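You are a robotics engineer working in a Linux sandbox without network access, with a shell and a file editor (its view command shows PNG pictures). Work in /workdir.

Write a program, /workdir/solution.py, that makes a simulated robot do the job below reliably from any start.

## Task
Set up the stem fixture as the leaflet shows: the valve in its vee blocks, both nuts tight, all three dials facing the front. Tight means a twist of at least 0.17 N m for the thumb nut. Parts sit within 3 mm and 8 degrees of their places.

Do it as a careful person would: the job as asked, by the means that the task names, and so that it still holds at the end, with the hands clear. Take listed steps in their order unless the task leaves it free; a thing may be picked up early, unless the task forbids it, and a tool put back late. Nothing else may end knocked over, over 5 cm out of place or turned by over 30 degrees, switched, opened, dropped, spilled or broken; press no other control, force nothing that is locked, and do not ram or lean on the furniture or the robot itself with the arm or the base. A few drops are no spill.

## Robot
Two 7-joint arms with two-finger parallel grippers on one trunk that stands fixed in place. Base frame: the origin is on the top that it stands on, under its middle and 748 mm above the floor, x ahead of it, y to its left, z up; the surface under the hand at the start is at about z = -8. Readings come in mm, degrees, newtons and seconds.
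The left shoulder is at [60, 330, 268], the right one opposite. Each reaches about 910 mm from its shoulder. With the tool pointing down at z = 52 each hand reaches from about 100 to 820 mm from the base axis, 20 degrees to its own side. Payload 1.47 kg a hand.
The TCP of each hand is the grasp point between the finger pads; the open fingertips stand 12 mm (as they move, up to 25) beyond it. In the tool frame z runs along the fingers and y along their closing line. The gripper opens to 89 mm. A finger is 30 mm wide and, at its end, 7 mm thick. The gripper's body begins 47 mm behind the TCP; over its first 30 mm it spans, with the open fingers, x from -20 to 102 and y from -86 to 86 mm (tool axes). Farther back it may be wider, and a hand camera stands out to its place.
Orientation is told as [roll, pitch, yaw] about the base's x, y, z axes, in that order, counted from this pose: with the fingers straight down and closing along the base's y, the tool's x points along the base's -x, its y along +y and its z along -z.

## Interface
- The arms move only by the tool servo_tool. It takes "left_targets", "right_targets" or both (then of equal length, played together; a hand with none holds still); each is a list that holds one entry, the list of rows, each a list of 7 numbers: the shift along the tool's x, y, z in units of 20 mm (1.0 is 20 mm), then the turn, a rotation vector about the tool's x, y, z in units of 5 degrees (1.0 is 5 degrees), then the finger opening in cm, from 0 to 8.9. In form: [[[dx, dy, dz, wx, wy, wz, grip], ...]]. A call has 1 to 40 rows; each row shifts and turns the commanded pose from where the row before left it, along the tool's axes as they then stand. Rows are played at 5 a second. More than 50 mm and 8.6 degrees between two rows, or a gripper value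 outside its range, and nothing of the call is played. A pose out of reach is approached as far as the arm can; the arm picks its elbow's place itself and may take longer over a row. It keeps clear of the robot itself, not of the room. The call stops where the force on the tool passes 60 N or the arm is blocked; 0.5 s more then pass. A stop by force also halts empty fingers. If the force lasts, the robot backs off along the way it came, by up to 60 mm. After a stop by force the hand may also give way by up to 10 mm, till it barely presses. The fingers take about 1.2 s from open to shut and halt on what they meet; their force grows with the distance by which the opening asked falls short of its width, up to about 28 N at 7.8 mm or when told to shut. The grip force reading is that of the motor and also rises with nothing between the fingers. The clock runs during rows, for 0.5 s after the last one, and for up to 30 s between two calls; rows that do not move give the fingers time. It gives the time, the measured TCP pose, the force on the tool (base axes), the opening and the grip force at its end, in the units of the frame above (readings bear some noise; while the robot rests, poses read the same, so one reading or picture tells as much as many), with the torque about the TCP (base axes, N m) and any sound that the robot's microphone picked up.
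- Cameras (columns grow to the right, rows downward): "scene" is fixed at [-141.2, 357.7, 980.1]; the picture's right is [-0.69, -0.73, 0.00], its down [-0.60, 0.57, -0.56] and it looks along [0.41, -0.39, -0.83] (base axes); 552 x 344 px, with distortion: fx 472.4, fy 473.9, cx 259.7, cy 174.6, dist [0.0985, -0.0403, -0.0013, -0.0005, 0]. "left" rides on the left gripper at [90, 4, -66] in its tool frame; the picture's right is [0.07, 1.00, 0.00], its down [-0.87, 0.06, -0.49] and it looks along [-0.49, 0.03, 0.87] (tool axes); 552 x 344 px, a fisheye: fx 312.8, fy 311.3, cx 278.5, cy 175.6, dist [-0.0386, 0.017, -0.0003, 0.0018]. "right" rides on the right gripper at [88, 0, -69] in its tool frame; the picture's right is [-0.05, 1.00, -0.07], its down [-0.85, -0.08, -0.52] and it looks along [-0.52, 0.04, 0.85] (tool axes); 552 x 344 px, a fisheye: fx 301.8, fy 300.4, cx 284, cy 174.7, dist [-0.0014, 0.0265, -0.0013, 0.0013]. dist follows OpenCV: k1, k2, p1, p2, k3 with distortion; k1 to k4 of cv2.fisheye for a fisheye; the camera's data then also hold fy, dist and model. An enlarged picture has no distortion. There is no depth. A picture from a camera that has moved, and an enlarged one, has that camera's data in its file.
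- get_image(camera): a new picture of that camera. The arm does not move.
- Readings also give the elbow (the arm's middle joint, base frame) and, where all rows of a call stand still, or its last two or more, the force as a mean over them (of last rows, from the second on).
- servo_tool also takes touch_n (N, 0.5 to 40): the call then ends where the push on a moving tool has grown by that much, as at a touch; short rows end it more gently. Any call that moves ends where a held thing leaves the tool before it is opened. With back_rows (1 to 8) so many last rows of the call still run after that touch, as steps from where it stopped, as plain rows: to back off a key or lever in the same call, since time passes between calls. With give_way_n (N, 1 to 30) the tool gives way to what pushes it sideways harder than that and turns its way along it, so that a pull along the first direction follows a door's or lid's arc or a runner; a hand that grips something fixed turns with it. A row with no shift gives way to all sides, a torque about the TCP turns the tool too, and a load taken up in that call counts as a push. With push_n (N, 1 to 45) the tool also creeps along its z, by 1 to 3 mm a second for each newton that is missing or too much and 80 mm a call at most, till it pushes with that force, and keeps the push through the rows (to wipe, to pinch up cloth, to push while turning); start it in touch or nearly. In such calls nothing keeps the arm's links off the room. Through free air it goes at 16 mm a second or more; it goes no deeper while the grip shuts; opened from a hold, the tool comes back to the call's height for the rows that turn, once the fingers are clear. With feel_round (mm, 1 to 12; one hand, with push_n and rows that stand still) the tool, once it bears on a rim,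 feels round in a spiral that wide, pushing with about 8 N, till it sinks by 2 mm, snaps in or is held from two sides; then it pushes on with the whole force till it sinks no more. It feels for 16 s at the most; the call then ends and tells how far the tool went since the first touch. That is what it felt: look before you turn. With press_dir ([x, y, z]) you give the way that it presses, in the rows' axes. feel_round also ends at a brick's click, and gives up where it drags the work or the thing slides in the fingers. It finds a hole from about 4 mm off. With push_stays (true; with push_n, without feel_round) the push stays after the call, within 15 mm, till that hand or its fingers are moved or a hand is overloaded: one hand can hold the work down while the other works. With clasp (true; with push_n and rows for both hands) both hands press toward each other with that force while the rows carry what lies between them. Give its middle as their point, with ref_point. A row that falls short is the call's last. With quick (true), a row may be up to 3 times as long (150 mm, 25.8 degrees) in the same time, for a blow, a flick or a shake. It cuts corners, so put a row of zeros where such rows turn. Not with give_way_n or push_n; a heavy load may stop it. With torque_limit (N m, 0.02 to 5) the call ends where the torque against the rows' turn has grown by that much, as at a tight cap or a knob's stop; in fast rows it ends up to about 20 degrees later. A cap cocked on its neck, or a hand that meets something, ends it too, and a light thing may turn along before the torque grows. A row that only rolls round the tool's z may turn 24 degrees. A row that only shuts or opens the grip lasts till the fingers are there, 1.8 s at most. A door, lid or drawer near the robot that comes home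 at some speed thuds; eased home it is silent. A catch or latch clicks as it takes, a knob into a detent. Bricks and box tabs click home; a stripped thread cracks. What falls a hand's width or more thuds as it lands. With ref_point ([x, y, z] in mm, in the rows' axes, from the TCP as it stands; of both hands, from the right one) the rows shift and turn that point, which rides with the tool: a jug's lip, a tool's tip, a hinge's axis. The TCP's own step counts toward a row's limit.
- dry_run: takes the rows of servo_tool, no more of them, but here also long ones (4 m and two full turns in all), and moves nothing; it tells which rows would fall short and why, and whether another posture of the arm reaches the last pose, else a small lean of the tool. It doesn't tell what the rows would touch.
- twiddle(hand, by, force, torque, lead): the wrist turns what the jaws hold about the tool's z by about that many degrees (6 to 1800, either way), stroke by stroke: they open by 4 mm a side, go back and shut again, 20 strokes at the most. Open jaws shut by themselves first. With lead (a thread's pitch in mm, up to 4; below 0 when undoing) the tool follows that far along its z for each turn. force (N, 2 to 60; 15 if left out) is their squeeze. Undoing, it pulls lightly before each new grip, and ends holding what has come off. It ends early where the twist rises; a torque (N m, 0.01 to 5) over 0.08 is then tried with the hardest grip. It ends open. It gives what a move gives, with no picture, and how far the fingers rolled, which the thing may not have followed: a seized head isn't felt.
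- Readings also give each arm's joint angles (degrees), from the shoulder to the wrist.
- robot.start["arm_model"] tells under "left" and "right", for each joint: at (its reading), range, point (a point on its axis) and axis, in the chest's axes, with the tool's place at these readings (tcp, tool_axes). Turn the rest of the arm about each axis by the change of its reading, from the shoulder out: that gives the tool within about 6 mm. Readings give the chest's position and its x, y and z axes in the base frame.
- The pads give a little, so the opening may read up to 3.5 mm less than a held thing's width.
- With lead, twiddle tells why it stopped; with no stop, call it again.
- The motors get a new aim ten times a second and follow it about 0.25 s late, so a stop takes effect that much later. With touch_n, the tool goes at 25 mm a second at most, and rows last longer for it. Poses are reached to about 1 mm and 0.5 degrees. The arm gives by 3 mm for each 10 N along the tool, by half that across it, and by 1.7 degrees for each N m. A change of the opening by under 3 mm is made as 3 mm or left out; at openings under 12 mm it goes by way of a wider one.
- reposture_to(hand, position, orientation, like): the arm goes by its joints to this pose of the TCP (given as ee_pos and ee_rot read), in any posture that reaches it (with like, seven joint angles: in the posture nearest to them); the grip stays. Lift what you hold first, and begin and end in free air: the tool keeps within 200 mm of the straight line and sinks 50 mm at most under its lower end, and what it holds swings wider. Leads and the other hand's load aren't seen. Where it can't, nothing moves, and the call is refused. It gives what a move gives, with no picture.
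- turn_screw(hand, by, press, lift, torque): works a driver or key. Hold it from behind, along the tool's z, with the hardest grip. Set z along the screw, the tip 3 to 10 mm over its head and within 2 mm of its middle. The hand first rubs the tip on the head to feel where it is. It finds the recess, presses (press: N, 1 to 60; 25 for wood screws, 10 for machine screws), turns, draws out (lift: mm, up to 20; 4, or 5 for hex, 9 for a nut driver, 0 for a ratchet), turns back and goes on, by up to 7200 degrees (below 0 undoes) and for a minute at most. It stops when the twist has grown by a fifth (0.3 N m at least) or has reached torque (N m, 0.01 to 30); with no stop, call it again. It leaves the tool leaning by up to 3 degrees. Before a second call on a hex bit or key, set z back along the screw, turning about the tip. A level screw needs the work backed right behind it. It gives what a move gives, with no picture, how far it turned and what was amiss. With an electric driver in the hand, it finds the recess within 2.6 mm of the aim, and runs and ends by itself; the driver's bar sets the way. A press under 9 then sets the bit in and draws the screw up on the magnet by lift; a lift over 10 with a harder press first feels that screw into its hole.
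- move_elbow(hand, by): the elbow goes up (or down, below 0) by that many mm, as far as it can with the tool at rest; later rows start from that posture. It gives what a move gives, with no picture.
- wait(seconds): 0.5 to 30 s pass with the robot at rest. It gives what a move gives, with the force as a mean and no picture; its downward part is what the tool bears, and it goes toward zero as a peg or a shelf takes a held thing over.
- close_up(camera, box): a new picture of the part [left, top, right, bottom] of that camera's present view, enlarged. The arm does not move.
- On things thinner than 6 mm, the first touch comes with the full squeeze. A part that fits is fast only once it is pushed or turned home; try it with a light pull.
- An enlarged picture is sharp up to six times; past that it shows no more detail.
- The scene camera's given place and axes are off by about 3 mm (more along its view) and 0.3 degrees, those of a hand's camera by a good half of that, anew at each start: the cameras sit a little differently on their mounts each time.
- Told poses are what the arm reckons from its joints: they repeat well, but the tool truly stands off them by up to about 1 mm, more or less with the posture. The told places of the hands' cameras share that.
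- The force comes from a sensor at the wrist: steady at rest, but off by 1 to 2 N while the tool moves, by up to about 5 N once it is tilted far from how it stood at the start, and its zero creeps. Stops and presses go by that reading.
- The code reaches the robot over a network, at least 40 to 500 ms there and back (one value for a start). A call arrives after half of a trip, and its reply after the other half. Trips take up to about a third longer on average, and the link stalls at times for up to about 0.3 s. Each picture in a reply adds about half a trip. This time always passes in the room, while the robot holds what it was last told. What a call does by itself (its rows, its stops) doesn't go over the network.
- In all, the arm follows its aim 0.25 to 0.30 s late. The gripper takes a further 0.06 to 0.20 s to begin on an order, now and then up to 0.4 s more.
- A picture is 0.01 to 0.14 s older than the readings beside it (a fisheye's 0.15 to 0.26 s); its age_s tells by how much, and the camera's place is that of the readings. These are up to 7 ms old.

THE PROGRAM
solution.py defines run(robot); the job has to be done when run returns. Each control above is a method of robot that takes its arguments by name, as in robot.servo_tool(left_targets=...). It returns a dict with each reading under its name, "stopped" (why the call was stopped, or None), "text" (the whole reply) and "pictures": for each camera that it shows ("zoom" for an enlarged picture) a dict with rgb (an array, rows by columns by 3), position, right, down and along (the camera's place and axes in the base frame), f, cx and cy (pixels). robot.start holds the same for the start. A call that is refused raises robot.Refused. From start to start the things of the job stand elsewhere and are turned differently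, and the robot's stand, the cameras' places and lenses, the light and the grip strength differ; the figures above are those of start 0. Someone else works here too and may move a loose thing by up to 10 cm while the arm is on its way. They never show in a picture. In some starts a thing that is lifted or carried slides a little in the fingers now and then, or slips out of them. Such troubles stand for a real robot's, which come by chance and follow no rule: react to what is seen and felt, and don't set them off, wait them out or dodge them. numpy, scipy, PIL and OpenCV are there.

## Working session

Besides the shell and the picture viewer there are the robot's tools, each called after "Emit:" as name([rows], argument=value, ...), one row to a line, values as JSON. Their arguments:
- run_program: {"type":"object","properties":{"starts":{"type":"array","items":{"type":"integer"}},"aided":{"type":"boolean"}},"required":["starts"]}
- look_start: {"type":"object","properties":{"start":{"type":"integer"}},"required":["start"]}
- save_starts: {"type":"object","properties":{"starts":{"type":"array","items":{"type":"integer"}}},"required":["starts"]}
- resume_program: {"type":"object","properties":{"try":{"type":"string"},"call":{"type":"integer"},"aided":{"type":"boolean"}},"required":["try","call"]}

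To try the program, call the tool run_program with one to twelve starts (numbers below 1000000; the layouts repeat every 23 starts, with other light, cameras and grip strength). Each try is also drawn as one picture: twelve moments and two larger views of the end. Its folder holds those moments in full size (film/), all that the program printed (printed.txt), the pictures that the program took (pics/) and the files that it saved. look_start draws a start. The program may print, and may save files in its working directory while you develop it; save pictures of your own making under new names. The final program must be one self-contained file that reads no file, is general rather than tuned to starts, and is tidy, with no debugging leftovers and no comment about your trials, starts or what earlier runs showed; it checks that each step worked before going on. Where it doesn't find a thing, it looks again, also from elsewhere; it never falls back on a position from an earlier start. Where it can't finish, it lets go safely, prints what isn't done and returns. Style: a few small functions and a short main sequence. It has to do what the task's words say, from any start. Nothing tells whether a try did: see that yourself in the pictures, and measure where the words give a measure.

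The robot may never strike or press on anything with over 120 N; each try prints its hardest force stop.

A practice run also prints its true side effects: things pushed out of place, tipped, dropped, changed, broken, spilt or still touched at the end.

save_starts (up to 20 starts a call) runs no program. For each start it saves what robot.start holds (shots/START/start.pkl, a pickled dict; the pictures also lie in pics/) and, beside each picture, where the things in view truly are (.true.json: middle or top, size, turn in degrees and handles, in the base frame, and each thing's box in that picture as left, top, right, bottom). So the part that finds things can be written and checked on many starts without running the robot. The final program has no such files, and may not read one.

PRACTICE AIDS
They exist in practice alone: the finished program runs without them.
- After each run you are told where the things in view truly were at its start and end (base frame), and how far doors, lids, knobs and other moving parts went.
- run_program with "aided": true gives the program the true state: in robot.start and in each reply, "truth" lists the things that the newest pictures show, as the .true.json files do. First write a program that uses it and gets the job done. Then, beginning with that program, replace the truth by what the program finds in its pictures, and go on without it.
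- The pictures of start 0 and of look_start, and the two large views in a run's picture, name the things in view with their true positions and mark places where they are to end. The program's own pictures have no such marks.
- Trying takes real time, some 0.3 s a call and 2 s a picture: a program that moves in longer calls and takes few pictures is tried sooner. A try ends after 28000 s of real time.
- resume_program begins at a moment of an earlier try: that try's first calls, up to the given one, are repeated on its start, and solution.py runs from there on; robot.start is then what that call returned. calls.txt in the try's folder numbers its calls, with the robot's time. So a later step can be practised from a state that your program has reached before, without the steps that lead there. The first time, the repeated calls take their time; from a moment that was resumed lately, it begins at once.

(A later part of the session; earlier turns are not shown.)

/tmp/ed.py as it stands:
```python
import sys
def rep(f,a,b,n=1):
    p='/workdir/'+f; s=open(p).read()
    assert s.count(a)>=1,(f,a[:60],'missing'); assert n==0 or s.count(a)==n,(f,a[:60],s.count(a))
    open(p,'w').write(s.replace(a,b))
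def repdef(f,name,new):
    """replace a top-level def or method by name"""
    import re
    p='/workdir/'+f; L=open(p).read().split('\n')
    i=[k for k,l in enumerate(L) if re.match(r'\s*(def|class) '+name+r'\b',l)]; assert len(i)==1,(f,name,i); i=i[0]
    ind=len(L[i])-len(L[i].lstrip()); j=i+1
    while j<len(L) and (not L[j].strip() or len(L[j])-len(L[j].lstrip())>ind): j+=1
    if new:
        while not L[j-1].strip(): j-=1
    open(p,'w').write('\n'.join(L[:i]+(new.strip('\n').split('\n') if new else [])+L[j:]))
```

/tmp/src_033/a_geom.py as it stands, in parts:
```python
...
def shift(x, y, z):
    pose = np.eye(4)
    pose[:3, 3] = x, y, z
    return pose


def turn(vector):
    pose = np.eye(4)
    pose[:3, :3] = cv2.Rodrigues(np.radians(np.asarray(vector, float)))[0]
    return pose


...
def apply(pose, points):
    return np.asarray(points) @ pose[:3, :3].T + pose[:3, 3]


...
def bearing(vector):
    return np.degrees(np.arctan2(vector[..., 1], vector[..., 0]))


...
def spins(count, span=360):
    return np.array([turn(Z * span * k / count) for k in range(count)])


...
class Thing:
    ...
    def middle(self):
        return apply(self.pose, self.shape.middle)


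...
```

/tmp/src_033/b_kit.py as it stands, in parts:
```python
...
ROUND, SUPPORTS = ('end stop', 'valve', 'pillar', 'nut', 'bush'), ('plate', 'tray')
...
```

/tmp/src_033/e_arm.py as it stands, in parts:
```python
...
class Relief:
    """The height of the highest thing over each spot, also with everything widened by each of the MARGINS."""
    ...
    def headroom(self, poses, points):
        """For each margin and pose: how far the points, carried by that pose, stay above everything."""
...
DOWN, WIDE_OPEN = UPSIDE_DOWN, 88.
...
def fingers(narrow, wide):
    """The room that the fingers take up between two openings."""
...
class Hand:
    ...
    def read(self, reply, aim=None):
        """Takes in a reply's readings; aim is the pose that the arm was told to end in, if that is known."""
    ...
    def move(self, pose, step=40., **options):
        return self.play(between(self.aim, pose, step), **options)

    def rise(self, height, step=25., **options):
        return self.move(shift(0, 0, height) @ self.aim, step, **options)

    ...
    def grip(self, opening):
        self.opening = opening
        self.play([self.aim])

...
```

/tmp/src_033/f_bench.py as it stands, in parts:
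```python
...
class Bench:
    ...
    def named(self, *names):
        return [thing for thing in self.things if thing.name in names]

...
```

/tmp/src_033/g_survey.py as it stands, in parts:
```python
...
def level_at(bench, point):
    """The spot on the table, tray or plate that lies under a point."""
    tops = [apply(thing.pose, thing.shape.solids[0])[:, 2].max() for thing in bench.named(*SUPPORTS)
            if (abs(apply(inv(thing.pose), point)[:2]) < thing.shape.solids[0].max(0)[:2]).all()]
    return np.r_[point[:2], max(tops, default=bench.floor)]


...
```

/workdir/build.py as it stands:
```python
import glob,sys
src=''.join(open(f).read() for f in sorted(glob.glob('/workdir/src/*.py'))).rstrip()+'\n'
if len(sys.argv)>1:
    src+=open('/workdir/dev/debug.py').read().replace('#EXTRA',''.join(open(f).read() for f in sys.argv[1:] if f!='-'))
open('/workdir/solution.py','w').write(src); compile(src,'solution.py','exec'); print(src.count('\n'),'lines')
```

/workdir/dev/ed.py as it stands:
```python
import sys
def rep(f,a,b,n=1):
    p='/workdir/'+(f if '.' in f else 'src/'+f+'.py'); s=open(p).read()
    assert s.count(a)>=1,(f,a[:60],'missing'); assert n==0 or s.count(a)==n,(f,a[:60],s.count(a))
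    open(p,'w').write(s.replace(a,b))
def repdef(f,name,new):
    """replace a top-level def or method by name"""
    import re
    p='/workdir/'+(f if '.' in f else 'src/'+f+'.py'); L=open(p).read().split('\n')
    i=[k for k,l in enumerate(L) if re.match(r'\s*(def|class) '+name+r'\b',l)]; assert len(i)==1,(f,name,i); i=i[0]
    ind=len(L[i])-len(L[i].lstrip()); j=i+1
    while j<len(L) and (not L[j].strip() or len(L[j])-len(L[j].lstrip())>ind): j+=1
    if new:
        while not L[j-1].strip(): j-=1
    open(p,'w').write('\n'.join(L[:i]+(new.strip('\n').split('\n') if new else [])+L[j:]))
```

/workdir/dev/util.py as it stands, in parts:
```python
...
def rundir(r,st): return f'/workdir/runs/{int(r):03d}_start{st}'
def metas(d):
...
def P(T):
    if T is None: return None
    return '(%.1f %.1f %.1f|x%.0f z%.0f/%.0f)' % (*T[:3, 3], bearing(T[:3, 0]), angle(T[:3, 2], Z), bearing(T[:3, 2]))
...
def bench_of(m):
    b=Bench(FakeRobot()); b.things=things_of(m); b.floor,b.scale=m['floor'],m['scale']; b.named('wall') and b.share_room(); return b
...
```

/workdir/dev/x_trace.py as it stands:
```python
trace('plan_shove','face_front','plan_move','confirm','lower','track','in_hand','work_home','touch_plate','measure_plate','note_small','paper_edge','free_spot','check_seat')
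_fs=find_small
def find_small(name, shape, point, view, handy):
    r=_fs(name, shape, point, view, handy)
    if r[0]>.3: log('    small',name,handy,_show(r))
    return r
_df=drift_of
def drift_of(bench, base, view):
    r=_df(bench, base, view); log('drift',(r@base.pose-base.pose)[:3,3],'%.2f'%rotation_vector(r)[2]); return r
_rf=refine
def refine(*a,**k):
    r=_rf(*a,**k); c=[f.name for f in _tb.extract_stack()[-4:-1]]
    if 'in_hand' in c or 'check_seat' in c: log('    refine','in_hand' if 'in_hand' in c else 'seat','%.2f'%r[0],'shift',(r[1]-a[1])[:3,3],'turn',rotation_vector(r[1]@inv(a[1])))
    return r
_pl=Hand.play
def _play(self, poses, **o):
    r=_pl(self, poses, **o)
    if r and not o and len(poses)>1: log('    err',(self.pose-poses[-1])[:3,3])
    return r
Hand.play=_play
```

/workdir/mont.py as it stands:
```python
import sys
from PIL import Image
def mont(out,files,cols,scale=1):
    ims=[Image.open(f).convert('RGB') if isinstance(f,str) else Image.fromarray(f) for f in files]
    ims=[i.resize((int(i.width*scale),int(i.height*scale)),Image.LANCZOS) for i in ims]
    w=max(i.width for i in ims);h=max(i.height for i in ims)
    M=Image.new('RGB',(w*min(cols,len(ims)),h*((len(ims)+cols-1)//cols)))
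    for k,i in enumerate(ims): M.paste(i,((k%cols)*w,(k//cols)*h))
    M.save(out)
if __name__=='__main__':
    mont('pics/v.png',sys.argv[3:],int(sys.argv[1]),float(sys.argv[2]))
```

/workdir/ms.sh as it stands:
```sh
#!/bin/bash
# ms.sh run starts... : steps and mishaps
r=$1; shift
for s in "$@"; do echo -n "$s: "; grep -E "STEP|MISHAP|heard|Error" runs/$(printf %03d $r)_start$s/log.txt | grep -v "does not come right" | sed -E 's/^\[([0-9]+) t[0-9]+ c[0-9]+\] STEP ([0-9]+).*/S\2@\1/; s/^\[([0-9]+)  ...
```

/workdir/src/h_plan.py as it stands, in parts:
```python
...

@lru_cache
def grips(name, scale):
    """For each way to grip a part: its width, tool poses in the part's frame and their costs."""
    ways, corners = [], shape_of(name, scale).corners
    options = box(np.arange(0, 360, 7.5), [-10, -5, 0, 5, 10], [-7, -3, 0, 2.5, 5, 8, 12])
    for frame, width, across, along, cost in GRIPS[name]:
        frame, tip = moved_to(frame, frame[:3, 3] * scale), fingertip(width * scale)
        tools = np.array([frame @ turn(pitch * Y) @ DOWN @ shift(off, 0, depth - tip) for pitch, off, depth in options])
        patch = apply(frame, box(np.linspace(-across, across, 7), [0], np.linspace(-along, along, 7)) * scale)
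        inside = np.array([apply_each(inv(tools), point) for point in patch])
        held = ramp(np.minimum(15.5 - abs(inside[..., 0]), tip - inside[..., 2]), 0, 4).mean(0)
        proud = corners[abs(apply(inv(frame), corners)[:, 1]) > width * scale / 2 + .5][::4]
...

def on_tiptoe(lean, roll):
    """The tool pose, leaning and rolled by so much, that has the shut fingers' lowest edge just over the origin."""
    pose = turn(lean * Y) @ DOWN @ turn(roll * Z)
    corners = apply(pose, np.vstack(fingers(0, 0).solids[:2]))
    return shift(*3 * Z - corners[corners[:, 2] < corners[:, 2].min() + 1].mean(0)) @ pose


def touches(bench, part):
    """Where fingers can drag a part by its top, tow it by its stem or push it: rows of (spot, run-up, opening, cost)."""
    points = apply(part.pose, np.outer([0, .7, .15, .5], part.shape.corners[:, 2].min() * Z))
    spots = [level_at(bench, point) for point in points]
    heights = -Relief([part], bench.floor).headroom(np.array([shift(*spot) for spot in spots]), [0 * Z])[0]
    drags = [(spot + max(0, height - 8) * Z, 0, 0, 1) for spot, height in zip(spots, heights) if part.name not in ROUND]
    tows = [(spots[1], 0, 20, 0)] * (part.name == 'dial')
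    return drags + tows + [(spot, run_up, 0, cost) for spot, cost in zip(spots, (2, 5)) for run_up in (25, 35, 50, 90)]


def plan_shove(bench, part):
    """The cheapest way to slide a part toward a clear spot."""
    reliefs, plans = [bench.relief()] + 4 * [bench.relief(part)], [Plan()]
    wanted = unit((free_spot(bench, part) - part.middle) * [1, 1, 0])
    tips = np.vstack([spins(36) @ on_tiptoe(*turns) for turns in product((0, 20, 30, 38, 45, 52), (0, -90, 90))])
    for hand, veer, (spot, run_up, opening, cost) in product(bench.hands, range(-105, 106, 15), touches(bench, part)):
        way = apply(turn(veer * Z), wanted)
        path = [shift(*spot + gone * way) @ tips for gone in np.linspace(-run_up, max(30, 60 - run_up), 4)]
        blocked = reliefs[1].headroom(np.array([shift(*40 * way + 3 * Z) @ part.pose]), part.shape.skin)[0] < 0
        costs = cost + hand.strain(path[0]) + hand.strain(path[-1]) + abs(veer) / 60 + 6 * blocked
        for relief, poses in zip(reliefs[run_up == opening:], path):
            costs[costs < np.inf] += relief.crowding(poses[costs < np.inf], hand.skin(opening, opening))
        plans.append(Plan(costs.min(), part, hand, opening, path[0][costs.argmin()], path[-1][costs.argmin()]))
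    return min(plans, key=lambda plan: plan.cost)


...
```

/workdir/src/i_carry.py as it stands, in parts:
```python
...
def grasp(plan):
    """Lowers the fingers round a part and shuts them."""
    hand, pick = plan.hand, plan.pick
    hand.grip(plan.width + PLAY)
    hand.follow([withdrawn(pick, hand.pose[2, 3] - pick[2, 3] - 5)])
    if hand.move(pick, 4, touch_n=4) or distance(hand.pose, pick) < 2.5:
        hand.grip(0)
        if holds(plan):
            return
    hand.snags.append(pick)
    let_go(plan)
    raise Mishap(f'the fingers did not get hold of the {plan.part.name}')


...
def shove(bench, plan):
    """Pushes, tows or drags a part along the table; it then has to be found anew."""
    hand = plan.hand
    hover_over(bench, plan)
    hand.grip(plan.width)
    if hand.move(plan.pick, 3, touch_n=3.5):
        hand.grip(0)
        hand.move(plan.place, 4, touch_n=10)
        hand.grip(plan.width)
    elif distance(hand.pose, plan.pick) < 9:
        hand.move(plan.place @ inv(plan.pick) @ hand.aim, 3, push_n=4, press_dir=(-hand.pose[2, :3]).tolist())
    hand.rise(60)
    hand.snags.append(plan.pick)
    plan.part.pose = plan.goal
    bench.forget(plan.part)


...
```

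```bash
cd /workdir && cat > /tmp/e.py <<'E'
exec(open('/workdir/dev/ed.py').read())
repdef('h_plan','on_tiptoe','''@lru_cache
def on_tiptoe(opening):
    """Leaning and rolled tool poses with the lowest edge of the fingers, once shut, just over the origin."""
    poses = []
    for lean, roll in product((0, 20, 30, 38, 45, 52), (0, -30, 30) if opening else (0, -90, 90)):
        pose = turn(lean * Y) @ DOWN @ turn(roll * Z)
        corners = apply(pose, np.vstack(fingers(0, 0).solids[:2]))
        edge = corners[corners[:, 2] < corners[:, 2].min() + 1].mean(0)
        poses.append(spins(36) @ shift(*(3 + opening / 2 * abs(pose[2, 1])) * Z - edge) @ pose)
    return np.vstack(poses)
''')
repdef('h_plan','touches','''def touches(bench, part):
    """Where fingers can drag a part by its top, tow it by its tip or push it: rows of (spot, run-up, opening, cost)."""
    points = apply(part.pose, np.outer([0, .7, .15, .5, .87], part.shape.corners[:, 2].min() * Z))
    *spots, tip = [level_at(bench, point) for point in points]
    heights = -Relief([part], bench.floor).headroom(np.array([shift(*spot) for spot in spots]), [0 * Z])[0]
    drags = [(spot + max(0, height - 8) * Z, 0, 0, 0) for spot, height in zip(spots, heights) if part.name not in ROUND]
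    pushes = [(spot, run_up, 0, cost) for spot, cost in zip(spots, (1, 4)) for run_up in (25, 35, 50, 90)]
    return drags + pushes + [(tip, 0, 28, 0)] * (part.name == 'dial')
''')
rep('h_plan','''    tips = np.vstack([spins(36) @ on_tiptoe(*turns) for turns in product((0, 20, 30, 38, 45, 52), (0, -90, 90))])
''','')
rep('h_plan','@ tips for gone','@ on_tiptoe(opening) for gone')
rep('i_carry','''        hand.grip(0)
        hand.move(plan.place, 4, touch_n=10)
''','''        if plan.width:
            hand.grip(12)
            hand.rise(-8, 1, touch_n=2)
            hand.grip(0)
        hand.move(plan.place, 4, touch_n=10)
''')
E
python3 /tmp/e.py; cat > /tmp/t517.py <<'E'
exec(open('/workdir/dev/util.py').read())
for r,st in ((33,517),(32,264),(33,402),(33,356),(33,172),(32,195),(32,448),(32,379),(32,241)):
    ms=metas(rundir(r,st))
    for m in ms[::-1]:
        far=[T for n,T,f in m['things'] if n=='dial' and T[0,3]>860]
        if far: last=m
    b=bench_of(last); d=max(b.named('dial'),key=lambda t:t.middle[0])
    p=plan_shove(b,d); print(st,P(d.pose),round(p.cost,1),p.width,P(p.pick),P(p.place))
E
python3 /tmp/t517.py; ls runs/032_start264/ck*; ./ms.sh 32 264 | cut -c1-400
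```

```text
517 (930.2 149.8 14.7|x-140 z74/31) 8.1 28 (879.2 124.2 33.1|x53 z128/10) (819.2 123.0 33.1|x53 z128/10)
264 (943.6 127.7 12.6|x160 z74/-38) 12.5 28 (899.1 157.4 31.6|x-49 z135/-10) (839.6 149.6 31.6|x-49 z135/-10)
402 (943.0 170.5 2.9|x109 z92/19) 14.1 0 (894.7 153.9 29.9|x20 z128/20) (837.4 136.1 29.9|x20 z128/20)
356 (942.0 129.3 3.3|x-86 z93/4) 9.5 0 (894.5 126.7 32.0|x-0 z135/-0) (834.9 119.6 32.0|x-0 z135/-0)
172 (917.0 177.1 7.1|x123 z88/32) 5.8 0 (872.7 153.3 27.3|x-80 z142/10) (813.6 142.8 27.3|x-80 z142/10)
195 (920.3 188.4 5.6|x125 z89/35) 6.1 0 (877.3 162.8 26.6|x-80 z142/10) (819.2 147.7 26.6|x-80 z142/10)
448 (930.5 159.2 4.8|x69 z89/-21) 8.1 0 (882.5 172.6 25.8|x-80 z142/10) (824.9 156.0 25.8|x-80 z142/10)
379 (901.1 166.3 3.4|x118 z91/28) 4.6 0 (855.2 146.8 26.5|x-90 z142/-0) (796.8 133.0 26.5|x-90 z142/-0)
241 (914.9 178.0 4.5|x130 z87/39) 5.9 0 (873.5 151.7 24.2|x-90 z142/-0) (814.4 141.2 24.2|x-90 z142/-0)
runs/032_start264/ck146.pkl
runs/032_start264/ck169.pkl
runs/032_start264/ck202.pkl
runs/032_start264/ck225.pkl
runs/032_start264/ck249.pkl
runs/032_start264/ck283.pkl
runs/032_start264/ck306.pkl
runs/032_start264/ck329.pkl
runs/032_start264/ck387.pkl
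runs/032_start264/ck432.pkl
runs/032_start264/ck480.pkl
runs/032_start264/ck504.pkl
runs/032_start264/ck536.pkl
runs/032_start264/ck592.pkl
runs/032_start264/ck647.pkl
runs/032_start264/ck774.pkl
264: S0@146 S1@169 S2@202 S3@225 S4@249 S5@283 S6@306 S7@329 [353 stopped in row 6 (left hand): the held thing lef] S8@387 S9@432 S10@480 S11@504 S12@536 S13@592 S14@647 S15@774 [802 dial cannot be gripped] [827 dial cannot be gripped] [851 dial cannot be gripped] [875 dial cannot be gripped] [899 dial cannot be gripped] [923 dial cannot be gripped] [950 dial cannot be gripped] [977 dial cannot be
```

```bash
cd /workdir && python3 build.py dev/x_trace.py && echo /workdir/runs/033_start517/ck779.pkl > resume.txt && grep -n "resume" dev/debug.py | head -5
```

```text
2056 lines
90:        ck = _S['ck'] = _pk.load(open(open('/workdir/resume.txt').read().strip(), 'rb')); del STEPS[:ck['k']]
```

Emit:
resume_program(try="033_start517", call=779, aided=true)

```text
start 517: the program ran to its end; ended at 3192 s after 996 calls; force stops 0; side effects: none; picture: runs/034_start517/film.png
truly, at the start (base frame, mm): vee block middle [485.0, -132.0, 13.0], turned -24.0 degrees; end stop middle [243.0, -145.0, 16.0], turned 146.0 degrees; spacer pillar middle [476.0, 58.0, 22.0], turned -149.0 degrees; vee block middle [350.0, -47.0, 13.0], turned 5.0 degrees; end stop middle [357.0, -103.0, 16.0], turned -13.0 degrees; spacer pillar middle [570.0, 30.0, 22.0], turned 145.0 degrees; gauge bridge middle [289.0, 150.0, 3.0], turned -17.0 degrees; setting valve middle [885.0, -76.0, 24.0], turned -17.0 degrees; gauge bush middle [711.0, 40.0, 6.0], turned -160.0 degrees; dial gauge middle [565.0, -142.0, 6.0], turned 51.0 degrees; gauge bush middle [870.0,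 -208.0, 6.0], turned -74.0 degrees; dial gauge middle [916.0, 140.0, 10.0], turned -136.0 degrees; gauge bush middle [696.0, -148.0, 6.0], turned -3.0 degrees; dial gauge middle [661.0, 111.0, 10.0], turned -72.0 degrees; thumb nut middle [293.0, 41.0, 4.0], turned -145.0 degrees; thumb nut middle [219.0, -47.0, 4.0], turned 7.0 degrees
truly, at the end (base frame, mm): vee block middle [536.0, -34.0, 31.0], turned -4.0 degrees; end stop middle [501.0, -31.0, 34.0], turned -95.0 degrees; spacer pillar middle [475.0, -29.0, 40.0], turned 161.0 degrees; vee block middle [621.0, -39.0, 31.0], turned -4.0 degrees; end stop middle [645.0, -41.0, 34.0], turned -62.0 degrees; spacer pillar middle [682.0, -43.0, 40.0], turned 141.0 degrees; gauge bridge middle [578.0, -37.0, 70.0], turned -4.0 degrees; setting valve middle [573.0, -36.0, 43.0], turned -94.0 degrees; gauge bush middle [536.0, -35.0, 75.0], turned -165.0 degrees; dial gauge middle [537.0, -35.0, 89.0], turned -3.0 degrees; gauge bush middle [621.0, -39.0, 75.0], turned -51.0 degrees; dial gauge middle [920.0, 134.0, 10.0], turned -135.0 degrees; gauge bush middle [579.0, -37.0, 75.0], turned 8.0 degrees; dial gauge middle [579.0, -37.0, 89.0], turned -4.0 degrees; thumb nut middle [475.0, -30.0, 83.0], turned -165.0 degrees; thumb nut middle [682.0, -44.0, 83.0], turned -72.0 degrees
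Not done: dial, dial, dial (the dial cannot be gripped).
cpu 389 wall 1449 pics 188 MB 211
```

```bash
cd /workdir && grep -E "plan_shove|\] shove" runs/034_start517/log.txt | cut -c1-220 | head -8; head -3 runs/034_start517/log.txt | cut -c1-200; cat lg.sh
```

```text
[28 t1637 c14] plan_shove [ dial(930.9 148.7 14.6|x-138 z76/30)] -> [7.95 dial(930.9 148.7 14.6|x-138 z76/30) left 28 (878.9 123.7 33.9|x53 z128/10) (819.0 126.7 33.9|x53 z128/10)] cpu 1.8
[71 t1707 c27] plan_shove [ dial(931.2 148.2 14.7|x-135 z76/32)] -> [9.82 dial(931.2 148.2 14.7|x-135 z76/32) left 0 (887.9 128.3 27.1|x-100 z142/-10) (830.9 146.9 27.1|x-100 z142/-10)] cpu 1.9
[114 t1780 c40] plan_shove [ dial(932.2 148.3 14.6|x-136 z76/33)] -> [10.96 dial(932.2 148.3 14.6|x-136 z76/33) left 0 (892.3 126.5 31.4|x-0 z135/-0) (832.3 129.7 31.4|x-0 z135/-0)] cpu 1.9
[150 t1840 c53] plan_shove [ dial(933.2 147.6 13.7|x-135 z76/33)] -> [13.47 dial(933.2 147.6 13.7|x-135 z76/33) left 28 (882.4 120.7 33.9|x53 z128/10) (822.5 124.0 33.9|x53 z128/10)] cpu 1.7
[190 t1904 c66] plan_shove [ dial(932.6 147.2 15.3|x-134 z77/34)] -> [15.04 dial(932.6 147.2 15.3|x-134 z77/34) left 0 (910.6 142.3 46.7|x-90 z128/-0) (850.7 145.6 46.7|x-90 z128/-0)] cpu 1.9
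[227 t1965 c79] plan_shove [ dial(929.3 143.6 14.5|x-135 z76/34)] -> [16.89 dial(929.3 143.6 14.5|x-135 z76/34) left 28 (882.7 117.2 34.2|x39 z135/-0) (822.8 120.8 34.2|x39 z135/-0)] cpu 1.7
[264 t2024 c90] plan_shove [ dial(929.8 143.3 14.3|x-137 z76/36)] -> [19.52 dial(929.8 143.3 14.3|x-137 z76/36) left 0 (908.0 138.2 45.5|x-90 z128/-0) (848.2 141.8 45.5|x-90 z128/-0)] cpu 1.7
[301 t2085 c100] plan_shove [ dial(926.8 139.3 14.8|x-137 z75/36)] -> [20.91 dial(926.8 139.3 14.8|x-137 z75/36) left 0 (910.2 134.2 52.5|x-0 z128/-0) (850.4 138.2 52.5|x-0 z128/-0)] cpu 1.8
[0 t0 c1] STEP 15 dial 43.0
[0 t0 c3] plan_move [ dial(930.2 149.8 15.4|x-140 z74/31) <(24, 4, 4)> <(24,)>] -> [inf None None 0.00 None None] cpu 2.1
[0 t0 c4] plan_move [ dial(930.2 149.8 15.4|x-140 z74/31) <(24, 4, 4)> <(24,)>] -> [inf None None 0.00 None None] cpu 0.7
#!/bin/bash
# lg.sh run start from to [width]  : log lines between call numbers
awk -v a=$3 -v b=$4 '{n=substr($1,2)+0; if(n>=a&&n<=b) print}' runs/$(printf %03d $1)_start$2/log.txt | sed -E 's/(left|right) joints allow[^]]*\]//; s/the force on the tool changed by as much as was asked[^.]*\.?/TOUCH/; s/stops so far: [0-9]+, the hardest at [0-9]+ N//; s/ +/ /g; s/\[ /[/g; s/ cpu 0\.[0-9]//; s/stopped in row ([0-9]+) \((left|right) hand\):/@\1/; s/ t[0-9]+ c[0-9]+\]/]/' | if [ -z "$J" ]; then sed -E 's/ J \[[^]]*\]//'; else cat; fi | cut -c1-${5:-260}
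```

```bash
cd /workdir && ./lg.sh 34 517 28 48 300 | grep -vE 'refine|plan_move| err | pic |track|small|free_spot'; ./lg.sh 34 517 155 166 300 | grep -vE 'refine|plan_move| err | pic |track|small|free_spot'
```

```text
[28] confirm [dial(930.9 148.7 14.6|x-138 z76/30) [v2 v3]] -> None cpu 2.5
[28] plan_shove [dial(930.9 148.7 14.6|x-138 z76/30)] -> [7.95 dial(930.9 148.7 14.6|x-138 z76/30) left 28 (878.9 123.7 33.9|x53 z128/10) (819.0 126.7 33.9|x53 z128/10)] cpu 1.8
[29] . l 1 [822.4 151.2 118.3] [-30 25 128] F [-1.2 1. -0.7] w 37.1 
[33] . l 5 [839.1 144. 111.5] [-21 37 152] F [-1.6 1.1 -0.7] w 87.5 
[34] . l 5 [858.8 133.4 111.4] [2 47 -170] F [-1.2 1.4 -0.6] w 87.5 
[35] . l 6 [879.8 123.3 85.8] [33 43 -127] F [-1.3 0.7 -0.4] w 87.5 
[36] . l 1 [878.8 123.9 83.4] [33 43 -127] F [-0.9 1.3 -0.8] w 28.4 
[37] . l 17 {'touch_n': 3.5} [879.4 123.4 34.3] [33 43 -127] F [-1. 1.3 -0.9] w 28.4 
[38] . l 1 [879.3 123.2 34.2] [33 43 -127] F [-1.1 1.2 -0.9] w 12.2 
[39] . l 9 {'touch_n': 2} [879.5 122.5 31.5] [33 43 -127] F [-0.8 1. 0.1] w 11.9 @7 TOUCH
[40] . l 1 [879.5 122.4 31.4] [33 43 -127] F [-1. 1.1 -0.8] w 0.0 
[41] . l 16 {'touch_n': 10} [818.1 127.8 33.6] [33 43 -127] F [-0.8 0.8 -0.7] w 0.0 
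[42] . l 1 [818.2 127.9 33.5] [33 43 -127] F [-1. 0.7 -0.7] w 28.1 
[43] . l 3 [818.3 128.6 93.3] [33 43 -127] F [-0.7 1.4 -0.4] w 28.1 
[45] . l 5 [775.4 152.1 215.7] [22 37 -140] F [-0.9 0.8 -0.7] w 87.8 
[46] . l 6 [721.8 179.7 313.2] [15 28 -154] F [-0.8 0.8 -0.3] w 87.8 
[155] . l 5 [842.8 127.5 110.2] [-8 45 178] F [-1. 1.2 -0.8] w 87.8 
[156] . l 5 [875.4 121.3 111. ] [26 45 -135] F [-0.9 1.3 -0.6] w 87.8 
[157] . l 2 [882.8 120.5 84.6] [33 43 -127] F [-0.6 1.3 -0.5] w 87.8 
[158] . l 1 [882.5 120.9 83.5] [33 43 -127] F [-0.9 1.4 -0.6] w 27.7 
[159] . l 17 {'touch_n': 3.5} [881.8 121.4 33.9] [33 43 -127] F [-0.9 1.1 -0.9] w 27.7 
[160] . l 1 [881.9 121.5 33.8] [33 43 -127] F [-0.9 1.3 -1. ] w 11.5 
[161] . l 9 {'touch_n': 2} [881.6 121.1 31.2] [33 43 -127] F [-1.1 2. -0.5] w 11.5 @6 TOUCH
[162] . l 1 [881.6 121.1 31.3] [33 43 -127] F [-1.2 1.5 -0.6] w 0.0 
[163] . l 15 {'touch_n': 10} [822.2 124.4 33. ] [33 43 -127] F [-0.9 1.5 -0.8] w 0.0 
[164] . l 1 [822.4 124.5 33. ] [33 43 -127] F [-0.8 1.4 -0.7] w 28.1 
[165] . l 3 [822.1 124.8 93.2] [33 43 -127] F [-0.8 1.6 -0.3] w 28.1 
```

```bash
cd /workdir && cat > /tmp/e.py <<'E'
exec(open('/workdir/dev/ed.py').read())
repdef('h_plan','touches','''def touches(bench, part):
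    """Where fingers can drag a part by its top, push it or tow it by its stem: rows of (spot, run-up, opening, cost)."""
    points = apply(part.pose, np.outer([0, .7, .15, .5], part.shape.corners[:, 2].min() * Z))
    spots = [level_at(bench, point) for point in points]
    heights = -Relief([part], bench.floor).headroom(np.array([shift(*spot) for spot in spots]), [0 * Z])[0]
    drags = [(spot + max(0, height - 8) * Z, 0, 0, 0) for spot, height in zip(spots, heights) if part.name not in ROUND]
    pushes = [(spot, run_up, 0, cost) for spot, cost in zip(spots, (1, 4)) for run_up in (25, 35, 50, 90)]
    return drags + pushes + [(spots[1], 0, opening, 0) for opening in (28, 36) if part.name == 'dial']
''')
rep('h_plan','(0, 20, 30, 38, 45, 52)','(0, 20, 30, 38, 45, 52, 58)')
rep('h_plan','poses.append(spins(36) @','poses.append(spins(72) @')
E
python3 /tmp/e.py; time python3 /tmp/t517.py; python3 build.py dev/x_trace.py
```

```text
517 (930.2 149.8 14.7|x-140 z74/31) 8.8 36 (887.4 128.5 34.7|x58 z128/15) (827.5 127.3 34.7|x58 z128/15)
264 (943.6 127.7 12.6|x160 z74/-38) inf 0.0 None None
402 (943.0 170.5 2.9|x109 z92/19) 14.1 0 (894.7 153.9 29.9|x20 z128/20) (837.4 136.1 29.9|x20 z128/20)
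356 (942.0 129.3 3.3|x-86 z93/4) 9.5 0 (894.5 126.7 32.0|x-0 z135/-0) (834.9 119.6 32.0|x-0 z135/-0)
172 (917.0 177.1 7.1|x123 z88/32) 5.6 0 (872.6 154.1 27.3|x-85 z142/5) (813.5 143.6 27.3|x-85 z142/5)
195 (920.3 188.4 5.6|x125 z89/35) 6.1 0 (877.3 162.8 26.6|x-80 z142/10) (819.2 147.7 26.6|x-80 z142/10)
448 (930.5 159.2 4.8|x69 z89/-21) 7.9 0 (882.7 171.8 25.8|x-75 z142/15) (825.0 155.2 25.8|x-75 z142/15)
379 (901.1 166.3 3.4|x118 z91/28) 4.6 0 (855.2 146.8 26.5|x-90 z142/-0) (796.8 133.0 26.5|x-90 z142/-0)
241 (914.9 178.0 4.5|x130 z87/39) 5.7 0 (873.6 150.8 24.2|x-85 z142/5) (814.5 140.4 24.2|x-85 z142/5)
2056 lines
real	0m34.516s
user	0m35.948s
sys	0m0.700s
```

Emit:
resume_program(try="033_start517", call=779, aided=true)

```text
start 517: the program ran to its end; ended at 3430 s after 1113 calls; force stops 0; side effects: none; picture: runs/035_start517/film.png
truly, at the start (base frame, mm): vee block middle [485.0, -132.0, 13.0], turned -24.0 degrees; end stop middle [243.0, -145.0, 16.0], turned 146.0 degrees; spacer pillar middle [476.0, 58.0, 22.0], turned -149.0 degrees; vee block middle [350.0, -47.0, 13.0], turned 5.0 degrees; end stop middle [357.0, -103.0, 16.0], turned -13.0 degrees; spacer pillar middle [570.0, 30.0, 22.0], turned 145.0 degrees; gauge bridge middle [289.0, 150.0, 3.0], turned -17.0 degrees; setting valve middle [885.0, -76.0, 24.0], turned -17.0 degrees; gauge bush middle [711.0, 40.0, 6.0], turned -160.0 degrees; dial gauge middle [565.0, -142.0, 6.0], turned 51.0 degrees; gauge bush middle [870.0, -208.0, 6.0], turned -74.0 degrees; dial gauge middle [916.0, 140.0, 10.0], turned -136.0 degrees; gauge bush middle [696.0, -148.0, 6.0], turned -3.0 degrees; dial gauge middle [661.0, 111.0, 10.0], turned -72.0 degrees; thumb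 nut middle [293.0, 41.0, 4.0], turned -145.0 degrees; thumb nut middle [219.0, -47.0, 4.0], turned 7.0 degrees
truly, at the end (base frame, mm): vee block middle [536.0, -34.0, 31.0], turned -4.0 degrees; end stop middle [501.0, -31.0, 34.0], turned -95.0 degrees; spacer pillar middle [475.0, -29.0, 40.0], turned 161.0 degrees; vee block middle [621.0, -39.0, 31.0], turned -4.0 degrees; end stop middle [645.0, -41.0, 34.0], turned -62.0 degrees; spacer pillar middle [682.0, -43.0, 40.0], turned 141.0 degrees; gauge bridge middle [578.0, -37.0, 70.0], turned -4.0 degrees; setting valve middle [573.0, -36.0, 43.0], turned -94.0 degrees; gauge bush middle [536.0, -35.0, 75.0], turned -165.0 degrees; dial gauge middle [537.0, -35.0, 89.0], turned -3.0 degrees; gauge bush middle [621.0, -39.0, 75.0], turned -51.0 degrees; dial gauge middle [919.0, 128.0, 10.0], turned -133.0 degrees; gauge bush middle [579.0, -37.0, 75.0], turned 8.0 degrees; dial gauge middle [579.0, -37.0, 89.0], turned -4.0 degrees; thumb nut middle [475.0, -30.0, 83.0], turned -165.0 degrees; thumb nut middle [682.0, -44.0, 83.0], turned -72.0 degrees
Not done: dial, dial, dial (the dial cannot be gripped).
cpu 484 wall 1792 pics 219 MB 308
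```

```bash
cd /workdir && grep -E "plan_shove" runs/035_start517/log.txt | cut -c1-220 | sed 's/-> \[\([0-9.]*\) dial([^)]*)/\1/' | head -7; grep -A3 "'touch_n': 2}" runs/035_start517/log.txt | sed -E 's/ J \[[^]]*\]//; s/ +/ /g' | cut -c1-130 | head -24
```

```text
[26 t1634 c15] plan_shove [ dial(930.6 148.5 14.9|x-139 z76/30)] 8.41 left 36 (887.1 127.7 35.5|x58 z128/15) (827.1 130.7 35.5|x58 z128/15)] cpu 3.3
[67 t1701 c29] plan_shove [ dial(932.0 147.7 13.7|x-135 z76/36)] 10.97 left 0 (910.2 141.4 45.1|x-85 z128/5) (850.3 144.7 45.1|x-85 z128/5)] cpu 3.3
[107 t1768 c45] plan_shove [ dial(929.1 142.5 14.5|x-138 z75/36)] 12.32 left 0 (910.0 135.3 51.2|x10 z122/10) (850.1 139.0 51.2|x10 z122/10)] cpu 4.0
[144 t1832 c60] plan_shove [ dial(930.3 143.2 14.5|x-137 z75/31)] 12.61 left 0 (889.8 122.9 30.8|x-5 z135/-5) (829.9 126.4 30.8|x-5 z135/-5)] cpu 3.9
[180 t1897 c76] plan_shove [ dial(931.5 143.4 13.9|x-135 z76/32)] 14.20 left 36 (885.5 120.9 34.9|x62 z122/15) (825.7 124.5 34.9|x62 z122/15)] cpu 3.9
[216 t1956 c91] plan_shove [ dial(931.1 143.1 14.5|x-136 z75/32)] 15.53 left 0 (887.9 124.4 26.4|x-105 z142/-15) (831.0 143.4 26.4|x-105 z142/-15)] cpu 3.8
[258 t2026 c106] plan_shove [ dial(932.6 143.0 14.2|x-135 z76/32)] 18.03 left 0 (892.2 122.4 31.3|x-5 z135/-5) (832.3 126.1 31.3|x-5 z135/-5)] cpu 3.9
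[37 t1658 c16] . l 9 {'touch_n': 2} [886.5 128.3 33.7] [ 33 43 -122] F [-0.8 1.2 -0.6] w 11.5 stopped in row 5 (left hand): the fo
[38 t1660 c16] . l 1 [886.5 128.1 33.9] [ 33 43 -122] F [-1.1 1.1 -0.6] w 0.0 
[39 t1664 c16] . l 15 {'touch_n': 10} [827.9 131.3 35.7] [ 33 43 -122] F [-0.9 1.4 -1. ] w 0.0 
[40 t1665 c16] . l 1 [828. 131.3 35.8] [ 33 43 -122] F [-0.8 1.2 -0.8] w 36.0 
```

```bash
cd /workdir && cp /tmp/src_033/h_plan.py /tmp/src_033/i_carry.py src/ && cat > /tmp/e.py <<'E'
exec(open('/workdir/dev/ed.py').read())
rep('i_carry','''    hand.rise(60)
    hand.snags.append(plan.pick)
''','''    hand.rise(60)
    hand.snags.append(plan.place)
''')
E
python3 /tmp/e.py; cat > /tmp/t517.py <<'E'
exec(open('/workdir/dev/util.py').read())
for r,st in ((33,517),(33,356),(33,402)):
    ms=metas(rundir(r,st))
    for m in ms[::-1]:
        far=[T for n,T,f in m['things'] if n=='dial' and T[0,3]>860]
        if far: last=m
    b=bench_of(last); d=max(b.named('dial'),key=lambda t:t.middle[0]); print(st,P(d.pose))
    for k in range(8):
        p=plan_shove(b,d)
        if not p.hand: break
        print(round(p.cost,1),P(p.pick),bearing((p.place-p.pick)[:3,3]).round()); p.hand.snags.append(p.place)
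E
python3 /tmp/t517.py
```

```text
517 (930.2 149.8 14.7|x-140 z74/31)
9.2 (890.1 129.1 30.3|x-0 z135/-0) -179.0
9.8 (887.0 130.7 25.6|x-100 z142/-10) 166.0
12.2 (908.4 142.8 45.9|x-80 z128/10) -164.0
14.7 (887.0 130.7 25.6|x-100 z142/-10) 166.0
15.4 (890.1 129.1 30.3|x-0 z135/-0) -179.0
17.8 (908.4 142.8 45.9|x-80 z128/10) -164.0
19.1 (913.4 145.3 52.6|x-0 z128/-0) -164.0
19.6 (887.4 132.3 25.6|x-110 z142/-20) -179.0
356 (942.0 129.3 3.3|x-86 z93/4)
9.5 (894.5 126.7 32.0|x-0 z135/-0) -173.0
11.1 (888.5 126.7 26.0|x-90 z135/-0) 172.0
14.6 (894.5 126.7 32.0|x-0 z135/-0) -173.0
16.2 (888.5 126.7 26.0|x-90 z135/-0) 172.0
19.6 (894.5 126.7 32.0|x-0 z135/-0) -173.0
20.4 (888.7 128.8 26.0|x-100 z135/-10) -173.0
24.5 (888.7 128.8 26.0|x-100 z135/-10) -173.0
31.0 (894.6 127.8 32.0|x-10 z135/-10) -158.0
402 (943.0 170.5 2.9|x109 z92/19)
14.1 (894.7 153.9 29.9|x20 z128/20) -163.0
16.2 (891.5 157.1 24.9|x-90 z135/-0) -178.0
18.3 (894.7 153.9 29.9|x20 z128/20) -163.0
20.4 (891.5 157.1 24.9|x-90 z135/-0) -178.0
22.6 (894.7 153.9 29.9|x20 z128/20) -163.0
24.6 (891.5 157.1 24.9|x-90 z135/-0) -178.0
26.8 (894.7 153.9 29.9|x20 z128/20) -163.0
28.7 (891.5 157.1 24.9|x-90 z135/-0) -178.0
```

```bash
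cd /workdir && cp /tmp/src_033/h_plan.py /tmp/src_033/i_carry.py src/ && diff -rq src /tmp/src_033; python3 build.py dev/x_trace.py; df -h /workdir | tail -1
```

```text
2046 lines
/dev/vda        252G   11G   71G  13% /
```

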